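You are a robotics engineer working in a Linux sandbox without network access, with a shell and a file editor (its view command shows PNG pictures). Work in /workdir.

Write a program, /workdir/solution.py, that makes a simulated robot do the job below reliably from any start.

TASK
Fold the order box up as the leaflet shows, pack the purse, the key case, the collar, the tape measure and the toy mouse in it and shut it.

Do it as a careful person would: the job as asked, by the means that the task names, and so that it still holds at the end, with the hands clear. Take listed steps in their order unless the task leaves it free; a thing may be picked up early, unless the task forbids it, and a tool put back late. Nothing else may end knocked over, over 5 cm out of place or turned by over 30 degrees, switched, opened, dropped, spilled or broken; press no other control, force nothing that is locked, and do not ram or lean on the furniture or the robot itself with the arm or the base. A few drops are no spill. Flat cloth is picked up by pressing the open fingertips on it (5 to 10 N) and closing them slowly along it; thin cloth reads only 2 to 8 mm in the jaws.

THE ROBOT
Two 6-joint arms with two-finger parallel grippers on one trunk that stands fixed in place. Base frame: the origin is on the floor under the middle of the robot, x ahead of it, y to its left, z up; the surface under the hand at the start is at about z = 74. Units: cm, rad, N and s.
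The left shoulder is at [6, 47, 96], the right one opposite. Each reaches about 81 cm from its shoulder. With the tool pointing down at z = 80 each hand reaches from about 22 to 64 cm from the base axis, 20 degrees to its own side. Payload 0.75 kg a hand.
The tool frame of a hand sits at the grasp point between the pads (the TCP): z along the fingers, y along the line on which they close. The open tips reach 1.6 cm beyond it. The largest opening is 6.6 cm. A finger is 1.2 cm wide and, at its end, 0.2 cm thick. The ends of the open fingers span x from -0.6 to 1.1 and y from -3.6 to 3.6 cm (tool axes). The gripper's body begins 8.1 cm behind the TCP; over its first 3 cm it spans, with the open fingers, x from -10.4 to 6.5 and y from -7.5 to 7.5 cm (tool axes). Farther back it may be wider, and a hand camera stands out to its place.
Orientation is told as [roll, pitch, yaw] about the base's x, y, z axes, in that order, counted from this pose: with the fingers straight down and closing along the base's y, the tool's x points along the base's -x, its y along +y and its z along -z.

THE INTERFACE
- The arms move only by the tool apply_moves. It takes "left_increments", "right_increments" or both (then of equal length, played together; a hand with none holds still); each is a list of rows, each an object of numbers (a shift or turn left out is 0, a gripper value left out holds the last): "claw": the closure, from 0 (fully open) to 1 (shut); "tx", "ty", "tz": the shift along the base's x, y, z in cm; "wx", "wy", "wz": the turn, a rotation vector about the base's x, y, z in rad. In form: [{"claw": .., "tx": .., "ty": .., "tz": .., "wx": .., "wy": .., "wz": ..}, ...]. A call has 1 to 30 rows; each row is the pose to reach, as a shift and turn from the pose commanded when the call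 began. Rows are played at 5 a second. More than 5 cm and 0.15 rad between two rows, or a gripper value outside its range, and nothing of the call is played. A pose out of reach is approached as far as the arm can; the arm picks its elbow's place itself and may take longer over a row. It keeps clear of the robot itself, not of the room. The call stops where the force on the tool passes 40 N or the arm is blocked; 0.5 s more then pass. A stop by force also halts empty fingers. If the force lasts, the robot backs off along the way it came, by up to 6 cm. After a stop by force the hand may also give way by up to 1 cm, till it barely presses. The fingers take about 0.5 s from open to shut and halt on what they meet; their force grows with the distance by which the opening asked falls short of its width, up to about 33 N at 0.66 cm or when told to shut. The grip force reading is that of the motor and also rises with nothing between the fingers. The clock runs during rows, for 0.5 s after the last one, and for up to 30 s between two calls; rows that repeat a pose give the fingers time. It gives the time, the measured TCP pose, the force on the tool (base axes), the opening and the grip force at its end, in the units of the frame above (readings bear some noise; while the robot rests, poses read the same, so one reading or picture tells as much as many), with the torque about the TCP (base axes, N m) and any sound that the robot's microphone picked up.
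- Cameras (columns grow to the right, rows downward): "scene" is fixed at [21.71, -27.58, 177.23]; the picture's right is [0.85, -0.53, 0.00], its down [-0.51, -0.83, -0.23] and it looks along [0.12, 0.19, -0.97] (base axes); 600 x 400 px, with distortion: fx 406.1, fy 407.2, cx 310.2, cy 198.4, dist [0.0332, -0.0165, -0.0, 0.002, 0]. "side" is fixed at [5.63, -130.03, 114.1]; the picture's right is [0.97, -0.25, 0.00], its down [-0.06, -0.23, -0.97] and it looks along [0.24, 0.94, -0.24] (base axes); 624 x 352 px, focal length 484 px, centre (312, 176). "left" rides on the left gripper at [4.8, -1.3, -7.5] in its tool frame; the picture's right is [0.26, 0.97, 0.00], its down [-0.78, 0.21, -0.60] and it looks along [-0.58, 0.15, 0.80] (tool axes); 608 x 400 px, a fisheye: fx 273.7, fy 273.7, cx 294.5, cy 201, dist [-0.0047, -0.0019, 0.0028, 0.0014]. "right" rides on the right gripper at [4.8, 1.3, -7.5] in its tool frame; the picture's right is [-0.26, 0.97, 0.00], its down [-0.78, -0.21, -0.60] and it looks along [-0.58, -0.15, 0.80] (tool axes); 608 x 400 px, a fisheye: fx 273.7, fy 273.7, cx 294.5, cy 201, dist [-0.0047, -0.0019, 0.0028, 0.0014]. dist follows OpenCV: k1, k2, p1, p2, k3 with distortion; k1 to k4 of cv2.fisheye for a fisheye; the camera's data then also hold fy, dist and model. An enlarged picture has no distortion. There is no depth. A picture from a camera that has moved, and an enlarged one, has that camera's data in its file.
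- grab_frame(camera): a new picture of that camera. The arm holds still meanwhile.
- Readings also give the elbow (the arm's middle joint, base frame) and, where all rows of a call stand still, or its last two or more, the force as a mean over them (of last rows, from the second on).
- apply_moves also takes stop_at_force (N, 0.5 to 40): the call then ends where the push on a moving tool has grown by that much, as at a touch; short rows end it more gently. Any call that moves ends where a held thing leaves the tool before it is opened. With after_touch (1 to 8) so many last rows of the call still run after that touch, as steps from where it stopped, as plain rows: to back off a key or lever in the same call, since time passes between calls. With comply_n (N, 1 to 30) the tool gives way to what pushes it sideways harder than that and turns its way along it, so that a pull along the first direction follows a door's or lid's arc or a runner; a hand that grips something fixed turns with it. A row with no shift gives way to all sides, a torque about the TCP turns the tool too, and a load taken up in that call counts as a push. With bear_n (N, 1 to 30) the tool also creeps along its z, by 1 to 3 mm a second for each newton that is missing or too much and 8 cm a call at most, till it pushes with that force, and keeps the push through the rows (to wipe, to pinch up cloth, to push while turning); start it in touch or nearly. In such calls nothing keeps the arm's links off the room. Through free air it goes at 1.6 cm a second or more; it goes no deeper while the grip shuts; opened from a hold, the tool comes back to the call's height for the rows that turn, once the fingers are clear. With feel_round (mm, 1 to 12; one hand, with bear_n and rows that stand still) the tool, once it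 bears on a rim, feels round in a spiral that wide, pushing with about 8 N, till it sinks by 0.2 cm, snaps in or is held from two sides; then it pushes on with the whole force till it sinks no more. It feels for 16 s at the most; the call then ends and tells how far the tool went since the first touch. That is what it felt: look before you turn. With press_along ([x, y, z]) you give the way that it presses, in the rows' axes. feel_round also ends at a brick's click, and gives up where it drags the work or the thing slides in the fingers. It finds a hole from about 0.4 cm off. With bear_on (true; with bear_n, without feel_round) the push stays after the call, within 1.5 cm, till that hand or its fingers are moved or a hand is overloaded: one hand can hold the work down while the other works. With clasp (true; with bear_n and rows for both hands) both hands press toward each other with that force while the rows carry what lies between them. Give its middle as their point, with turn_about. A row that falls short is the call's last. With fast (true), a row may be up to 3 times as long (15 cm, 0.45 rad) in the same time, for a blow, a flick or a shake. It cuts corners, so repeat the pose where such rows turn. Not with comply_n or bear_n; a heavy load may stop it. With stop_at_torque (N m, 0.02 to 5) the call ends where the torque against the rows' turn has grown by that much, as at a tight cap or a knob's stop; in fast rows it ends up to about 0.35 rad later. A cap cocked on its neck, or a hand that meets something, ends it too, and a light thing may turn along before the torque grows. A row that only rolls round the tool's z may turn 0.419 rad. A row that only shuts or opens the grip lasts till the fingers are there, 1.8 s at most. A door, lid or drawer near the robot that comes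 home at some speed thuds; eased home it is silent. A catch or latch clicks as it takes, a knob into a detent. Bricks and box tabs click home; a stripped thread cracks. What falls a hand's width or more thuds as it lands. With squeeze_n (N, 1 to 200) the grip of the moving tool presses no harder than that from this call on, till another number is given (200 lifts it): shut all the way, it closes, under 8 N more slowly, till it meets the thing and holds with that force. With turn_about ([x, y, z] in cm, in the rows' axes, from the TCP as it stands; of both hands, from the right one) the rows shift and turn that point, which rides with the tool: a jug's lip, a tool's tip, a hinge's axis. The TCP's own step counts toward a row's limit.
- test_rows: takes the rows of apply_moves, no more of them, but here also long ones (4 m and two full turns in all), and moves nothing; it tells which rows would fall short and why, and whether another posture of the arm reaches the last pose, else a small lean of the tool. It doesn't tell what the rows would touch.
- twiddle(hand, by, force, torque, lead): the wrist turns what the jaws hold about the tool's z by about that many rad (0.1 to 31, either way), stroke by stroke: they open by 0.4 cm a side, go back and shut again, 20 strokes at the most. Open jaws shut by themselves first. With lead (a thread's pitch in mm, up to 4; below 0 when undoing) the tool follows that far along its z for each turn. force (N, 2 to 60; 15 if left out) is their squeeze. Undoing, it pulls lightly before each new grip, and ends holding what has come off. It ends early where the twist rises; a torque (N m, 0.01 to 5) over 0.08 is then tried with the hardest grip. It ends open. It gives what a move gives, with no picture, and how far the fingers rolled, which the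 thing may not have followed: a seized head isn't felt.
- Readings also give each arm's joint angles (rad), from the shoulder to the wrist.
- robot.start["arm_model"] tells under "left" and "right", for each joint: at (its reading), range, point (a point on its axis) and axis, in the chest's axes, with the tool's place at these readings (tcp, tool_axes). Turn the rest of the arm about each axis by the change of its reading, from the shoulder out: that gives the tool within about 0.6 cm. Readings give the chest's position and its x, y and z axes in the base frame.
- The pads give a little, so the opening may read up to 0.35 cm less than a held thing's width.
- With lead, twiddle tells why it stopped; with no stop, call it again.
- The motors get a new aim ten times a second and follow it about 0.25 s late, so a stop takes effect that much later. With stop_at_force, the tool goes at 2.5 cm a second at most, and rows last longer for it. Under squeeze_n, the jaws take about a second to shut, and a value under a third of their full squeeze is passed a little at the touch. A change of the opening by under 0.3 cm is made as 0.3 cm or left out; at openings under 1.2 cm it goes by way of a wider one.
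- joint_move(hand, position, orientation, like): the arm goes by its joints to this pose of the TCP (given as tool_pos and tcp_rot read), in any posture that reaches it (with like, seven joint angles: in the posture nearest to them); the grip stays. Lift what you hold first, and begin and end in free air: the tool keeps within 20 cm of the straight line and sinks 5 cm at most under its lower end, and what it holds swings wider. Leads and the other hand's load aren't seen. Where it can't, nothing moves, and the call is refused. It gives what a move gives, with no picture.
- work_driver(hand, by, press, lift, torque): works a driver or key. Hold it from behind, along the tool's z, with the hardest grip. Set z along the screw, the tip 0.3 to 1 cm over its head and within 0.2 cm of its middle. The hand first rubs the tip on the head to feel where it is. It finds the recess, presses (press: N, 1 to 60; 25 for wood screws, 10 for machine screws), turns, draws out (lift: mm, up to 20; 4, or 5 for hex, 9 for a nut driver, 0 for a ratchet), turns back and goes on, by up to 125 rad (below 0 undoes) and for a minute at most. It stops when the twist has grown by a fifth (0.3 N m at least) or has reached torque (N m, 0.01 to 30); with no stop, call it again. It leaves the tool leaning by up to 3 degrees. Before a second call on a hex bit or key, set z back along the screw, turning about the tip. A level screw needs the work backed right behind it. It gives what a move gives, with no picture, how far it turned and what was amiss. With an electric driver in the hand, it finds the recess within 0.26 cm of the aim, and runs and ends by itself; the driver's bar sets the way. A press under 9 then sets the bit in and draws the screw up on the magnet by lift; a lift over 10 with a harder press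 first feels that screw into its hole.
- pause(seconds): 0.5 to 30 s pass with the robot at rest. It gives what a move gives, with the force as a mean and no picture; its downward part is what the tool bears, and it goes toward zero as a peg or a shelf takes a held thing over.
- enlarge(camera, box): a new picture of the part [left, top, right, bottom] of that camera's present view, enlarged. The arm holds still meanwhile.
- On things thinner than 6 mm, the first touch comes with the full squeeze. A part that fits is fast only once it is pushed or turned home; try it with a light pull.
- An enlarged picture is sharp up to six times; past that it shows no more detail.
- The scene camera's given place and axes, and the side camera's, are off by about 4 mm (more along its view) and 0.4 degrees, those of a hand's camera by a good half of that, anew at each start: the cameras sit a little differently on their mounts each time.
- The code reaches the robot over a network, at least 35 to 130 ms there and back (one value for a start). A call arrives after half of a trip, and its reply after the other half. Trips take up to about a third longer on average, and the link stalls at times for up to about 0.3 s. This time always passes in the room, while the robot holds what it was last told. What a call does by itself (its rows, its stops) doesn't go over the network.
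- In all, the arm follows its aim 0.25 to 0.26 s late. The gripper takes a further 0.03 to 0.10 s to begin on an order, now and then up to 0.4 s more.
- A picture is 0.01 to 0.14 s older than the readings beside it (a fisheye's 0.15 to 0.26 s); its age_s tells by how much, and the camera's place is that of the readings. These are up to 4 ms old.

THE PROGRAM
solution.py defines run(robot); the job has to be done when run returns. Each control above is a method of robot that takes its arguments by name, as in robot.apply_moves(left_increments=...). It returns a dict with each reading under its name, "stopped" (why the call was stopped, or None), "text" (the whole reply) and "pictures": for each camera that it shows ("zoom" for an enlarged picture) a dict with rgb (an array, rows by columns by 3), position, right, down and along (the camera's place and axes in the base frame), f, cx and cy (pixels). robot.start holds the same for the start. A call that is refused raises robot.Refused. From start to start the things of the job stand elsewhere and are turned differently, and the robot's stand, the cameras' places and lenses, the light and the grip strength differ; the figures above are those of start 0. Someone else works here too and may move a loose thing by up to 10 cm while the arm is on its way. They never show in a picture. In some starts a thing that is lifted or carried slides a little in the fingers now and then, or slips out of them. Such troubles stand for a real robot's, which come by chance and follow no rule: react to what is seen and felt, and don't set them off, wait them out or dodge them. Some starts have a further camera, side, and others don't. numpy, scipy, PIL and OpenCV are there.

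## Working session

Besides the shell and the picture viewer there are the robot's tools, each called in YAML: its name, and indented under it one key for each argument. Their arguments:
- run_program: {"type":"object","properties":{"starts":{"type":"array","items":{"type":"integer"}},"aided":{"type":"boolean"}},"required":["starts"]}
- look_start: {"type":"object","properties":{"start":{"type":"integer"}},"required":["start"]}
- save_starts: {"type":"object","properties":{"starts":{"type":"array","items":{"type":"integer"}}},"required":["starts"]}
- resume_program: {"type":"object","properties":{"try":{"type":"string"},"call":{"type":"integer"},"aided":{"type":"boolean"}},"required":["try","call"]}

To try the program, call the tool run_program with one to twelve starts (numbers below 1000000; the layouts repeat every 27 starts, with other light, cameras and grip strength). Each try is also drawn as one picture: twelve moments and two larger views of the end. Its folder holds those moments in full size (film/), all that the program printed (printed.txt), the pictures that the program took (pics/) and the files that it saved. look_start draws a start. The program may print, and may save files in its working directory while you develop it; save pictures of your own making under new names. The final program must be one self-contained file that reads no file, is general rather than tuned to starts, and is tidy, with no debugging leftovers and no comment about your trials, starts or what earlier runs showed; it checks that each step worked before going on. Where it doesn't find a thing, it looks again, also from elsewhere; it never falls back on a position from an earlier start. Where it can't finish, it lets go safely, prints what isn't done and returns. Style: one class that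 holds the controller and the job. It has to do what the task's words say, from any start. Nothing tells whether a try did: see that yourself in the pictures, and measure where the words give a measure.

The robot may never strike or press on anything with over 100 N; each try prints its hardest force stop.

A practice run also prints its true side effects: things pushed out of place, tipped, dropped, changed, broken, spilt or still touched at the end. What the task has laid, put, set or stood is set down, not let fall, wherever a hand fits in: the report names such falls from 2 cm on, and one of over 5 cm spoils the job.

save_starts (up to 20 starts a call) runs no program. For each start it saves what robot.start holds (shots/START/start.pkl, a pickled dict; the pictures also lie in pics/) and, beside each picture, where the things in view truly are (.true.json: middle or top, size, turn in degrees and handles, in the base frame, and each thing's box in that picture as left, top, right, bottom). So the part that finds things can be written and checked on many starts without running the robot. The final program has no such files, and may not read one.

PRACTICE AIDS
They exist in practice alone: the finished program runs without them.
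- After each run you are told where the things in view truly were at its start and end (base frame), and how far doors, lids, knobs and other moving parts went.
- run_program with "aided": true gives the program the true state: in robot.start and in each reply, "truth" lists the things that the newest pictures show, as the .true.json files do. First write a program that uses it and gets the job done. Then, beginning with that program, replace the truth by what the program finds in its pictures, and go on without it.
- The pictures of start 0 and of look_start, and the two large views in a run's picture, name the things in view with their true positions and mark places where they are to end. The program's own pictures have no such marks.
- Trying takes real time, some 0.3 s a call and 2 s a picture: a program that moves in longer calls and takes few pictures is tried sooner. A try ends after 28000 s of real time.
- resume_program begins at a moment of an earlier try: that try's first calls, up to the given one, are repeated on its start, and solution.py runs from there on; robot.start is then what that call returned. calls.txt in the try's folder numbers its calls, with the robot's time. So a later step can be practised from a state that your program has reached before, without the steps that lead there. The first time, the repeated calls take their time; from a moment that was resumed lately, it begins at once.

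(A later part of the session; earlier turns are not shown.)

View /workdir/dev/v.png

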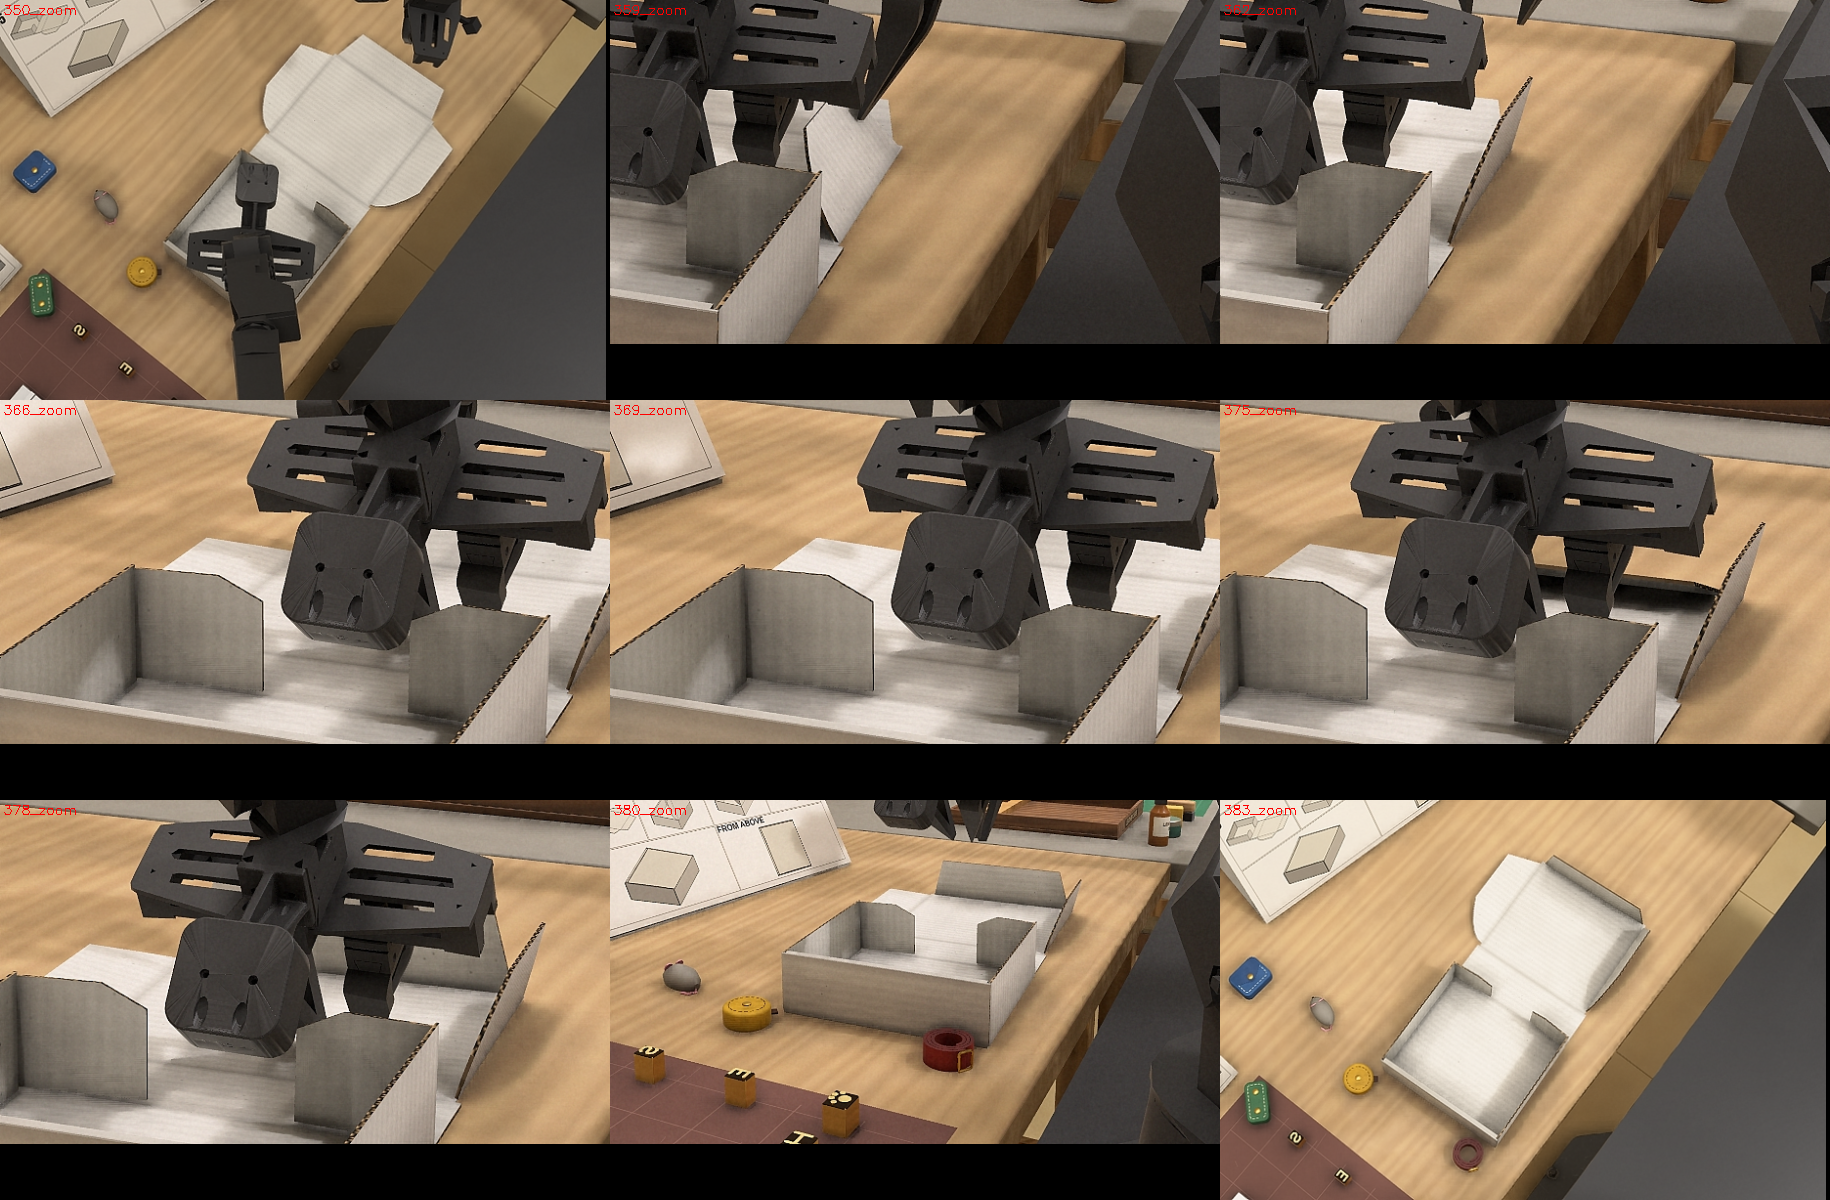

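```bash
cd /workdir; ls; ls src dev; wc -l src/*; cat src/00_head.py src/10_arms.py
```

```text
__pycache__
dev
k.pkl
pics
runs
shots
solution.py
src
start0
dev:
blank.png
devbase.py
dry.py
e1.py
e2.py
e3.py
e4.py
e5.py
e6.py
e7.py
fit0.py
fit1.py
fit2.py
kin.py
kin2.py
kinc.py
lay.py
lib0.py
lib1.py
m0.png
m1.png
m2.png
mk.sh
mont.py
util.py
v.png
x1.py
x2.py
x3.py
x4.py

src:
00_head.py
10_arms.py
20_sight.py
30_fold.py
  127 src/00_head.py
  228 src/10_arms.py
  204 src/20_sight.py
  193 src/30_fold.py
  752 total
"""Folds the order box, packs the five goods in it and shuts it.

Units are cm, rad and s.  The box frame (u, v, z) has its origin under the middle of the base
panel, u across the box, v toward the front wall and z up from the table.
"""
import re
from types import SimpleNamespace

import cv2
import numpy as np
from scipy.ndimage import map_coordinates
from scipy.optimize import least_squares
from scipy.spatial.transform import Rotation

HANDS = ('left', 'right')
UP = np.array([0., 0., 1.])
HOME = np.diag([-1., 1., -1.])      # tool axes at roll = pitch = yaw = 0
JOINTS = [0, 1, 3, 4, 5, 6]         # the third reading belongs to no joint
ROW = ('tx', 'ty', 'tz', 'wx', 'wy', 'wz')
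OPEN = 6.6
TIP = np.array([0.25, 0., 1.6])     # middle between the fingertips, in tool axes
CARD = 0.15
FREE = np.zeros(3)                  # no push
STIFFNESS = np.array([150, 290, 450, 95, 95, 20.]) * 100    # of the joints, N cm per rad

# Cut edges of the flat blank (u >= 0), from the inner wall to the tuck flap.
OUTLINE = (
    ((0, 19.69), (3.2, 19.69)),
    ((3.6, 19.89), (6.6, 19.89)),
    ((6.9, 19.69), (8.58, 19.69), (8.9, 14.3)),
    ((9.5, 14.29), (13.38, 14.29), (14.39, 12.25), (14.39, 8.5)),
    ((14.53, 8.2), (14.53, -8.15)),
    ((14.38, -8.4), (14.38, -12.08), (13.35, -14.09), (9.5, -14.09)),
    ((9.75, -14.58), (10.57, -15.1), (11.58, -16.18), (12.55, -17.67), (13.46, -19.5), (13.45, -27.73),
     (8.9, -29.55)),
    ((8.3, -30.15), (7.1, -34.7), (0, -34.7)),
)

# An arm's errors: zero, play and sag of each joint, then shift and turn of its camera's mount.
ERROR_MEAN = np.r_[np.zeros(12), np.radians([0, .2, .5, 0, 0, 0]), np.zeros(6)]
ERROR_SPREAD = np.r_[np.radians([1, 1, 1, 2.5, 1.5, 2.5]), np.radians([.08, .08, .08, .15, .1, .25]),
                     np.radians([.01, .6, 1, 1, 1, .01]), [.15] * 3, [.004] * 3]


class Trouble(Exception):
    """A step did not work out."""


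def unit(v):
    return np.asarray(v, float) / np.linalg.norm(v)


def turn(rotvec):
    return cv2.Rodrigues(np.asarray(rotvec, float))[0]


def rotvec(matrix):
    return Rotation.from_matrix(matrix).as_rotvec()


def axes(fingers, closing):
    """Tool axes with the fingers along one direction, closing as nearly as can be along another."""
    z = unit(fingers)
    y = unit(closing - z * (z @ closing))
    return np.c_[np.cross(y, z), y, z]


def heading(degrees):
    return np.array([np.cos(np.radians(degrees)), np.sin(np.radians(degrees)), 0.])


def project(cam, points):
    x, y, z = np.moveaxis((points - cam.position) @ cam.axes, -1, 0)
    k = cam.dist
    if cam.model == 'fisheye':
        r = np.hypot(x, y) + 1e-12
        t = np.minimum(np.arctan2(r, z), 1.5)
        gain = t * (1 + k[0] * t ** 2 + k[1] * t ** 4 + k[2] * t ** 6 + k[3] * t ** 8) / r
        x, y = x * gain, y * gain
    else:
        x, y = x / np.maximum(z, 1e-3), y / np.maximum(z, 1e-3)
        if k is not None:
            r = np.minimum(x * x + y * y, 2)
            gain = 1 + k[0] * r + k[1] * r ** 2 + k[4] * r ** 3
            x, y = (x * gain + 2 * k[2] * x * y + k[3] * (r + 2 * x * x),
                    y * gain + 2 * k[3] * x * y + k[2] * (r + 2 * y * y))
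    return np.stack([cam.cx + cam.fx * x, cam.cy + cam.fy * y], -1)


def nudged(cam, change):
    """The camera shifted by change[:3] and turned by change[3:]."""
    return SimpleNamespace(**{**vars(cam), 'position': cam.position + change[:3],
                              'axes': turn(change[3:]) @ cam.axes})


def sample(image, pixels):
    """The picture's colours at these places; black beyond its border."""
    return np.stack([map_coordinates(image[..., k], [pixels[..., 1], pixels[..., 0]], order=1)
                     for k in range(3)], -1)


class BoxJob:
    """The controller of the two arms and the job that they do."""

    def __init__(self, robot):
        self.robot = robot
        self.reply = robot.start
        self.table = 74.
        self.box = None                 # x, y and yaw of the base panel
        self.scene_error = np.zeros(6)
        self.scene = self.camera(robot.start['pictures']['scene'])
        self.views = []                 # pictures of the flat blank, for the calibration
        self.places = []                # where the blank lay in them
        self.carrying = False
        self.arms = {}
        for hand in HANDS:
            model = robot.start['arm_model'][hand]
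            chest = np.array(robot.start['chest position'], float)
            axis = np.array(model['axis'], float)[JOINTS]
            self.arms[hand] = SimpleNamespace(
                at=np.array(model['at'])[JOINTS], limits=np.array(model['range'])[JOINTS],
                point=np.array(model['point'])[JOINTS] + chest, axis=axis / np.linalg.norm(axis, axis=1)[:, None],
                tcp=np.array(model['tcp']) + chest,
                tool=Rotation.from_matrix(np.array(model['tool_axes']).T).as_matrix(),
                error=ERROR_MEAN.copy(), way=np.ones(6), opening=OPEN, lost=True)
        self.take(robot.start)

    # ---------------------------------------------------------------- arms

    def take(self, reply):
        self.reply = reply
        for hand, arm in self.arms.items():
            arm.read = np.array(reply[hand + '_joint angles'])[JOINTS]

    def forward(self, arm, q):
        """TCP, tool axes, Jacobian and the weight on each joint, at joint angles q."""
        rot, shift, points, ways = np.eye(3), np.zeros(3), [], []
        for point, axis, angle in zip(arm.point, arm.axis, q - arm.at):
            points.append(rot @ point + shift)
            ways.append(rot @ axis)
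            step = turn(ways[-1] * angle)
            rot, shift = step @ rot, step @ (shift - points[-1]) + points[-1]
        tcp, points, ways = rot @ arm.tcp + shift, np.array(points), np.array(ways)
        weight = np.zeros(6)
        for mass, centre, carriers in ((.35, points[2], 2), (.65, points[4], 3), (.25, tcp, 5)):
            weight[:carriers] -= mass * np.cross(ways, centre - points)[:carriers, 2] / 100
        return SimpleNamespace(tcp=tcp, tool=rot @ arm.tool, points=points, weight=weight,
                               jacobian=np.vstack([np.cross(ways, tcp - points).T, ways.T]))

    def inverse(self, arm, tcp, tool, q):
        """Joint angles near q for this pose, or None."""
        q, scale = np.array(q, float), np.array([1, 1, 1, 30, 30, 30.])
        for _ in range(50):
            now = self.forward(arm, q)
            miss = np.r_[tcp - now.tcp, rotvec(tool @ now.tool.T)] * scale
            if np.abs(miss).max() < 2e-3:
                break
            jac = now.jacobian * scale[:, None]
            step = np.linalg.solve(jac.T @ jac + .3 * np.eye(6), jac.T @ miss)
            q += step * min(1, .3 / np.abs(step).max())
        inside = (q > arm.limits[:, 0] + .03).all() and (q < arm.limits[:, 1] - .03).all()
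        return q if inside and np.abs(miss).max() < .05 and q[2] > .3 else None

    def posture(self, hand, tcp, tool):
        """The joint angles, with the elbow up and the forearm unrolled, for a pose; or None."""
        arm = self.arms[hand]
        was, out = arm.point[4] - arm.point[1], tcp - 20 * tool[:, 2] - arm.point[1]
        waist = arm.at[0] + arm.axis[0, 2] * np.arctan2(np.cross(was, out)[2], was[:2] @ out[:2])
        q = np.array([waist, .4, 1.4, 0, 1.2, 0])
        pose = self.forward(arm, q)
        q[5] = np.clip(rotvec(tool @ pose.tool.T) @ pose.jacobian[3:, 5], -2.9, 2.9)
        q = self.inverse(arm, tcp, tool, q)
        return q if q is not None and abs(q[3]) < 1.75 and q[4] > .15 else None

    @staticmethod
    def deviation(error, way, weight):
        """How far the joints truly stand from their readings."""
        return error[:6] + error[6:12] * way + error[12:18] * weight

    @staticmethod
    def lag(way, weight):
        """How far the joints' readings come to rest from their aim, by friction and weight."""
        forth = np.array([-3, -4 + 16 * weight[1], -2, -4, -4, -3])
        back = np.array([3, 5 + 75 * weight[1], 14, 4, 4, 3])
        return np.where(way > 0, forth, back) / 1000

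    def angles(self, hand):
        arm = self.arms[hand]
        return arm.read + self.deviation(arm.error, arm.way, self.forward(arm, arm.read).weight)

    def tip(self, hand, finger=0):
        """Where a fingertip (finger = 1 or -1, on the tool's y) or the middle between them is."""
        now = self.forward(self.arms[hand], self.angles(hand))
        return now.tcp + now.tool @ (TIP + [0, finger * self.arms[hand].opening / 2, 0])

    def aim(self, hand, finger=0):
        """Where it has been sent."""
        arm = self.arms[hand]
        return arm.goal[0] + arm.goal[1] @ (TIP + [0, finger * arm.opening / 2, 0])

    def synchronise(self, hand, rise=1.):
        """Rises a little by a move to an absolute pose, so that the commanded pose is known."""
        arm = self.arms[hand]
        now = self.forward(arm, arm.read)
        place = now.tcp + rise * UP
        self.take(self.robot.joint_move(hand=hand, position=place.tolist(),
                                        orientation=Rotation.from_matrix(now.tool @ HOME).as_euler('xyz').tolist()))
        arm.command = self.inverse(arm, place, now.tool, arm.read)
        if arm.command is None:
            arm.command = arm.read.copy()
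        arm.origin, arm.lost = (place, now.tool), False
        self.settle(hand)

    def settle(self, hand):
        """Takes the hand's present pose for its goal."""
        arm = self.arms[hand]
        arm.last = self.angles(hand)
        now = self.forward(arm, arm.last)
        arm.goal, arm.push = (now.tcp, now.tool), FREE

    def line(self, hand, stops, finger=0, step=1.5):
        """Poses along straight lines through stops of (fingertip, tool axes, opening, push); None keeps one."""
        arm = self.arms[hand]
        was, poses = (self.aim(hand, finger), arm.goal[1], arm.opening, arm.push), []
        for stop in stops:
            stop = (*stop, None, None, None) if isinstance(stop, tuple) else (stop, None, None, None)
            to = tuple(old if new is None else new for old, new in zip(was, stop))
            swing = rotvec(to[1] @ was[1].T)
            count = int(max(np.linalg.norm(to[0] - was[0]) / step, np.linalg.norm(swing) / .08,
                            abs(to[2] - was[2]) / (2 * step), np.linalg.norm(to[3] - was[3]) / 6)) + 1
            for share in np.arange(1, count + 1) / count:
                point, opening, push = (was[k] + (to[k] - was[k]) * share for k in (0, 2, 3))
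                tool = turn(swing * share) @ was[1]
                lever = tool @ (TIP + [0, finger * opening / 2, 0])
                poses.append((point - lever, tool, opening, np.r_[push, np.cross(lever, push)]))
            was = to
        return poses

    def commands(self, hand, poses):
        """The joint aims that bring the hand truly along these poses, with their pushes."""
        arm = self.arms[hand]
        q, last, way, plan = self.angles(hand), arm.last, arm.way, []
        for tcp, tool, opening, wrench in poses:
            q = self.inverse(arm, tcp, tool, q)
            if q is None:
                raise Trouble(f'the {hand} hand does not reach {tcp.round(1)}')
            pose = self.forward(arm, q)
            strain = pose.jacobian.T @ wrench / STIFFNESS
            moving = np.abs(q + .3 * strain - last) > .0015
            new_way = np.where(moving, np.sign(q + .3 * strain - last), way)
            friction = [self.deviation(arm.error, w, pose.weight) + self.lag(w, pose.weight) for w in (way, new_way)]
            if not plan and (new_way != way)[1:3].any():     # take up the friction before setting off
                plan.append((arm.command + friction[0] - friction[1], arm.opening))
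            way, last = new_way, np.where(moving, q + .3 * strain, last)
            plan.append((q + strain - friction[1], opening))
        return plan, way, last

    def play(self, paths, rest=0, **options):
        """Moves the hands together along their poses and rests there for so many rows."""
        plans = {}
        for hand, poses in paths.items():
            arm = self.arms[hand]
            plans[hand], arm.way, arm.last = self.commands(hand, poses)
            arm.goal, arm.push = poses[-1][:2], poses[-1][3][:3]
        count, first, slips = max(map(len, plans.values())) + rest, 0, 0
        while first < count:
            standing = {hand: [(arm.command, None)] for hand, arm in self.arms.items()}
            rows = {hand: self.rows(hand, [plan[min(k, len(plan) - 1)] for k in range(first, min(first + 30, count))])
                    for hand, plan in plans.items()}
            stop = self.send(rows, **options)
            if not stop:
                first += 30
                continue
            # Card that touches both fingers passes for a held thing, and the robot stops when it lets go.
            slip, slips = re.search(r'row (\d+).*held thing left', stop), slips + 1
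            if not slip or self.carrying or slips > 6:
                for hand in HANDS:
                    self.settle(hand)
                raise Trouble(f'a move was stopped: {stop}')
            first, plans = first + int(slip[1]) - 1, {**standing, **plans}

    def rows(self, hand, plan):
        """The rows of one call for these joint aims and openings."""
        arm, rows = self.arms[hand], []
        for arm.command, opening in plan:
            pose = self.forward(arm, arm.command)
            row = np.r_[pose.tcp - arm.origin[0], rotvec(pose.tool @ arm.origin[1].T)]
            rows.append(dict(zip(ROW, row.round(6).tolist())))
            if opening not in (None, arm.opening):
                rows[-1]['claw'], arm.opening = float(np.clip(1 - opening / OPEN, 0, 1)), opening
        arm.origin = pose.tcp, pose.tool
        return rows

    def send(self, rows, **options):
        """Plays rows; if they fail, it tells why, and both hands' aims are then where they stand."""
        try:
            self.take(self.robot.apply_moves(**{hand + '_increments': rows[hand] for hand in rows}, **options))
            stop = self.reply['stopped'] or ('out of reach' if 'out of reach' in self.reply['text'] else None)
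        except self.robot.Refused as refusal:
            stop = str(refusal)
        if stop:
            for hand, arm in self.arms.items():
                pose = self.forward(arm, arm.read)
                arm.command, arm.origin, arm.lost = arm.read.copy(), (pose.tcp, pose.tool), True
                arm.opening = self.width(hand)
        return stop

    def width(self, hand):
        return float(np.clip(self.reply[hand + '_grip_width'], 0, OPEN))

    def move(self, hand, *stops, finger=0, step=1.5, rest=0, **options):
        self.play({hand: self.line(hand, stops, finger, step)}, rest, **options)

    def flight(self, hand, point, tool, opening=None, finger=0):
        """Poses of a flight through free air: the wrist unwinds, the fingertips keep to a line."""
        arm = self.arms[hand]
        if arm.lost:
            self.synchronise(hand)
        opening = arm.opening if opening is None else opening
        tcp = point - tool @ (TIP + [0, finger * opening / 2, 0])
        start, end = self.angles(hand), self.posture(hand, tcp, tool)
        if end is None:
            raise Trouble(f'the {hand} hand does not reach {tcp.round(1)}')
        begin = self.forward(arm, start).tcp
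        speeds = [self.forward(arm, start + (end - start) * share).jacobian @ (end - start) for share in (0, .5, 1)]
        count = int(max(max(np.linalg.norm(s[:3]) / 4, np.linalg.norm(s[3:]) / .125) for s in speeds)) + 2
        poses = []
        for share in np.arange(1, count + 1) / count:
            pose = self.forward(arm, start + (end - start) * share)
            floor = begin[2] + (tcp[2] - begin[2]) * share
            poses.append((pose.tcp + max(0, floor - pose.tcp[2]) * UP, pose.tool,
                          arm.opening + (opening - arm.opening) * share, np.zeros(6)))
        return poses

    def fly(self, hand, point, tool, opening=None, finger=0, rest=0):
        self.play({hand: self.flight(hand, point, tool, opening, finger)}, rest)

    def grip(self, hand, opening, newtons, rows=1):
        """Closes the fingers toward an opening, no harder than that; gives the opening they come to."""
        self.send({hand: [{'claw': 1 - opening / OPEN}] * rows}, squeeze_n=newtons)
        self.arms[hand].opening = self.width(hand)
        return self.arms[hand].opening

    def wait(self, seconds):
        self.take(self.robot.pause(seconds=seconds))

    def park(self, *hands):
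        """Takes the hands up and out of the scene camera's view of the work."""
        low = {hand: self.line(hand, [self.tip(hand) + (self.table + 16 - self.tip(hand)[2]) * UP], step=3)
               for hand in hands if self.tip(hand)[2] < self.table + 14}
        if low:
            self.play(low)
        spots = {'left': (np.array([26., 46, self.table + 27]), 0), 'right': (np.array([26., -52, self.table + 27]), 0)}
        self.play({hand: self.flight(hand, spots[hand][0], HOME) for hand in hands}, rest=1)
```

```bash
cd /workdir; cat src/20_sight.py
```

```text
    # ---------------------------------------------------------------- cameras

    @staticmethod
    def camera(picture):
        return SimpleNamespace(
            image=cv2.GaussianBlur(np.asarray(picture['rgb'], np.float32), (0, 0), .6),
            position=np.array(picture['position'], float),
            axes=np.array([picture['right'], picture['down'], picture['along']], float).T,
            fx=picture['f'], fy=picture.get('fy', picture['f']), cx=picture['cx'], cy=picture['cy'],
            dist=picture.get('dist'), model=picture.get('model'))

    def overhead(self, centre=None, radius=None):
        """A picture of the scene camera, enlarged about a point if one is given."""
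        if centre is None:
            picture = self.robot.grab_frame(camera='scene')['pictures']['scene']
        else:
            size = np.array(self.scene.image.shape[1::-1], float)
            half = size * min(.5, self.scene.fx * radius / np.linalg.norm(centre - self.scene.position) / size[1])
            middle = np.clip(project(self.scene, centre), half, size - half)
            box = np.r_[middle - half, middle + half].round().astype(int).tolist()
            picture = self.robot.enlarge(camera='scene', box=box)['pictures']['zoom']
        cam = self.camera(picture)
        cam.given = cam.position, cam.axes
        return nudged(cam, self.scene_error)

    def snap(self, hand):
        """A picture of a hand's camera, placed where that camera truly is."""
        arm, reply = self.arms[hand], self.reply
        cam = self.camera(self.robot.grab_frame(camera=hand)['pictures'][hand])
        tool = Rotation.from_euler('xyz', reply[hand + '_tcp_rot']).as_matrix() @ HOME
        cam.mount = tool.T @ (cam.position - reply[hand + '_tool_pos']), tool.T @ cam.axes
        cam.hand, cam.read, cam.way = hand, arm.read.copy(), arm.way.copy()
        cam.weight = self.forward(arm, arm.read).weight
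        cam.position, cam.axes = self.mounted(cam, arm.error)
        return cam

    def mounted(self, cam, error):
        pose = self.forward(self.arms[cam.hand], cam.read + self.deviation(error, cam.way, cam.weight))
        return pose.tcp + pose.tool @ (cam.mount[0] + error[18:21]), pose.tool @ turn(error[21:]) @ cam.mount[1]

    # ---------------------------------------------------------------- the blank

    def at(self, u, v, z=0., box=None):
        x, y, _ = self.box if box is None else box
        return self.along(u, v, z, box) + [x, y, self.table]

    def along(self, u, v, z=0., box=None):
        yaw = (self.box if box is None else box)[2]
        return np.stack(np.broadcast_arrays(u, v, z), -1) @ turn(yaw * UP).T

    def local(self, point):
        return (point - self.at(0, 0)) @ turn(self.box[2] * UP)

    @staticmethod
    def rim(runs=OUTLINE):
        """Points on the blank's cut edges and their outward normals."""
        points, normals = [], []
        for run in runs:
            for a, b in zip(np.array(run), np.array(run)[1:]):
                d = unit(b - a)
                for t in np.arange(.35, np.linalg.norm(b - a) - .3, .5):
                    for mirror in ([1, 1], [-1, 1]):
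                        points.append((a + d * t) * mirror)
                        normals.append(np.array([-d[1], d[0]]) * mirror)
        return np.array(points), np.array(normals)

    @staticmethod
    def shape(margin=0.):
        half = np.array([point for run in OUTLINE for point in run], float)
        half += margin * np.sign(half - [0, 0])
        return np.r_[half, half[::-1] * [-1, 1]]

    @staticmethod
    def edges(cam, points, normals, reach):
        """Seeks the card's edge up to reach pixels from these points: found, pixel and direction."""
        pixels = project(cam, points)
        run = project(cam, points + .1 * np.cross(normals, UP)) - pixels
        out = run[:, ::-1] * [1, -1] / (np.linalg.norm(run, axis=1)[:, None] + 1e-9)
        out *= np.sign(((project(cam, points + .1 * normals) - pixels) * out).sum(1))[:, None]
        steps = np.arange(-reach - 3, reach + 3.01, .5)
        colour = sample(cam.image, pixels[:, None] + steps[:, None] * out[:, None]) + 5
        red, blue = colour[..., 0], colour[..., 2]
        drop = blue[:, 4:-8] - blue[:, 8:-4]
        pale = np.log(blue / red)
        card = (pale[:, :-12] - pale[:, 12:] > .15) & (blue[:, :-12] > 80) & (red[:, 12:] > .45 * red[:, :-12])
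        score, rows = np.where(card, drop, 0), np.arange(len(points))
        best = np.clip(score.argmax(1), 1, drop.shape[1] - 2)
        before, peak, after = (drop[rows, best + k] for k in (-1, 0, 1))
        found = (score[rows, best] > 10) & (peak >= before) & (peak >= after)
        offset = steps[6:-6][best] + .25 * (before - after) / np.minimum(before - 2 * peak + after, -1e-3)
        return found, pixels + offset[:, None] * out, out

    def register(self, cam, reaches):
        """Places the camera so that the flat blank fits its picture; None if it does not."""
        flat, normals = self.rim()
        points, normals = self.at(*flat.T, CARD), self.along(*normals.T)
        change = np.zeros(6)
        for reach in reaches:
            found, pixels, out = self.edges(nudged(cam, change), points, normals, reach)
            if found.sum() < 40:
                return None
            fit = least_squares(
                lambda x: np.r_[((project(nudged(cam, x), points[found]) - pixels[found]) * out[found]).sum(1),
                                .3 * x[:3], 3 * x[3:]], change, loss='cauchy', f_scale=max(reach / 6, .3))
            change = fit.x
        if (np.abs(fit.fun[:-6]) < .5).sum() < max(40, .7 * found.sum()):
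            return None
        placed = nudged(cam, change)
        spread = np.linalg.inv(fit.jac.T @ fit.jac) * .3 ** 2
        return SimpleNamespace(position=self.local(placed.position), axes=turn(-self.box[2] * UP) @ placed.axes,
                               spread=spread)

    def locate(self, cam, runs=OUTLINE, reaches=(12, 6, 3), least=40):
        """Fits the box's place to those of its cut edges that lie flat; True if they were seen."""
        flat, normals = self.rim(runs)
        box = self.box.copy()
        for reach in reaches:
            found, pixels, out = self.edges(cam, self.at(*flat.T, CARD, box), self.along(*normals.T, 0, box), reach)
            if found.sum() < least:
                return False
            fit = least_squares(
                lambda x: np.r_[((project(cam, self.at(*flat[found].T, CARD, x)) - pixels[found]) * out[found]).sum(1),
                                (x - self.box) * [.3, .3, 5]], box, loss='cauchy', f_scale=max(reach / 6, .4))
            box = fit.x
        if (np.abs(fit.fun[:-3]) < 1).sum() < max(least, .6 * found.sum()):
            return False
        self.box = box
        return True

    def plan_view(self, cam, scale, height=0.):
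        """The picture as seen from straight above; rows run along x from 10, columns along y from -75."""
        x, y = np.meshgrid(np.arange(10, 85, 1 / scale), np.arange(-75, 55, 1 / scale), indexing='ij')
        return sample(cam.image, project(cam, np.stack([x, y, np.full_like(x, self.table + height)], -1)))

    def find_blank(self):
        """Finds the flat blank anywhere on the table."""
        for _ in range(3):
            cam, scale = self.overhead(), 2
            view = self.plan_view(cam, scale) + 5
            pale, bright = np.log(view[..., 2] / view[..., 0]), view[..., 1]
            lit = bright > .55 * np.percentile(bright, 90)
            level = np.percentile(pale[lit], [20, 85]).mean()
            card = np.where(lit & (pale > level), 1, -1).astype(np.float32)
            card = cv2.copyMakeBorder(card, 80, 80, 80, 80, cv2.BORDER_CONSTANT, value=-1)
            best = (-np.inf,)
            for yaw in np.radians(np.arange(-180, 180, 3)):
                corners = self.along(*self.shape().T, 0, (0, 0, yaw))[:, 1::-1] * scale + 80
                inside = cv2.fillPoly(np.zeros((161, 161), np.uint8), [corners.round().astype(np.int32)], 1)
                ring = cv2.dilate(inside, np.ones((11, 11))) - inside
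                score = cv2.matchTemplate(card, (inside / inside.sum() - ring / ring.sum()).astype(np.float32),
                                          cv2.TM_CCORR)
                row, column = np.unravel_index(score.argmax(), score.shape)
                best = max(best, (score.max(), 10 + row / scale, -75 + column / scale, yaw))
            self.box = np.array(best[1:])
            if self.locate(cam, reaches=(8, 4, 2), least=100):
                return
            self.park(*HANDS)
        raise Trouble('the flat box is not to be seen')

    def survey(self, views):
        """Looks at the flat blank from these (hand, fingertip, tool axes) and fits the arms' errors."""
        self.places.append(self.box.copy())
        place = len(self.places) - 1
        cam = self.overhead(self.at(0, -7), 32)
        seen = self.register(cam, (10, 5, 2))
        if seen:
            self.views.append((None, place, cam.given, seen))
        for hand, point, tool in views:
            self.fly(hand, point, tool, OPEN, rest=2)
            cam = self.snap(hand)
            seen = self.register(cam, (35, 20, 10, 4, 2))
            if seen:
                cam.image = None
                self.views.append((hand, place, cam, seen))
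        self.calibrate()

    def calibrate(self):
        """Fits the arms' errors, the scene camera's and the blank's places to all views of the blank."""
        floor = np.diag([.04] * 3 + [.002] * 3) ** 2
        weights = [np.linalg.cholesky(np.linalg.inv(seen.spread + (floor if hand else floor / 100))).T
                   for hand, _, _, seen in self.views]

        def misses(x):
            errors, scene, places = dict(zip(HANDS, x[:48].reshape(2, 24))), x[48:54], x[55:].reshape(-1, 3)
            out = [(errors[hand] - ERROR_MEAN) / ERROR_SPREAD for hand in HANDS]
            out += [scene / ([.5] * 3 + [.007] * 3), [(x[54] - 74) / .3], (places - self.places).ravel() / 5]
            for (hand, place, cam, seen), weight in zip(self.views, weights):
                position, rot = self.mounted(cam, errors[hand]) if hand else (cam[0] + scene[:3], turn(scene[3:]) @ cam[1])
                frame = turn(places[place, 2] * UP)
                out.append(weight @ np.r_[frame @ seen.position + [*places[place, :2], x[54]] - position,
                                          rotvec(frame @ seen.axes @ rot.T)])
            return np.concatenate(out)

        start = np.r_[self.arms['left'].error, self.arms['right'].error, self.scene_error, self.table,
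                      np.ravel(self.places)]
        fit = least_squares(misses, start, loss='soft_l1', f_scale=2, x_scale='jac', max_nfev=12)
        self.arms['left'].error, self.arms['right'].error = fit.x[:24], fit.x[24:48]
        self.scene_error, self.table = fit.x[48:54], fit.x[54]
        self.places = list(fit.x[55:].reshape(-1, 3))
        self.box = self.places[-1].copy()
        self.misfit = fit.fun[55 + 3 * len(self.places):].reshape(-1, 6)
        for hand in HANDS:
            self.settle(hand)
```

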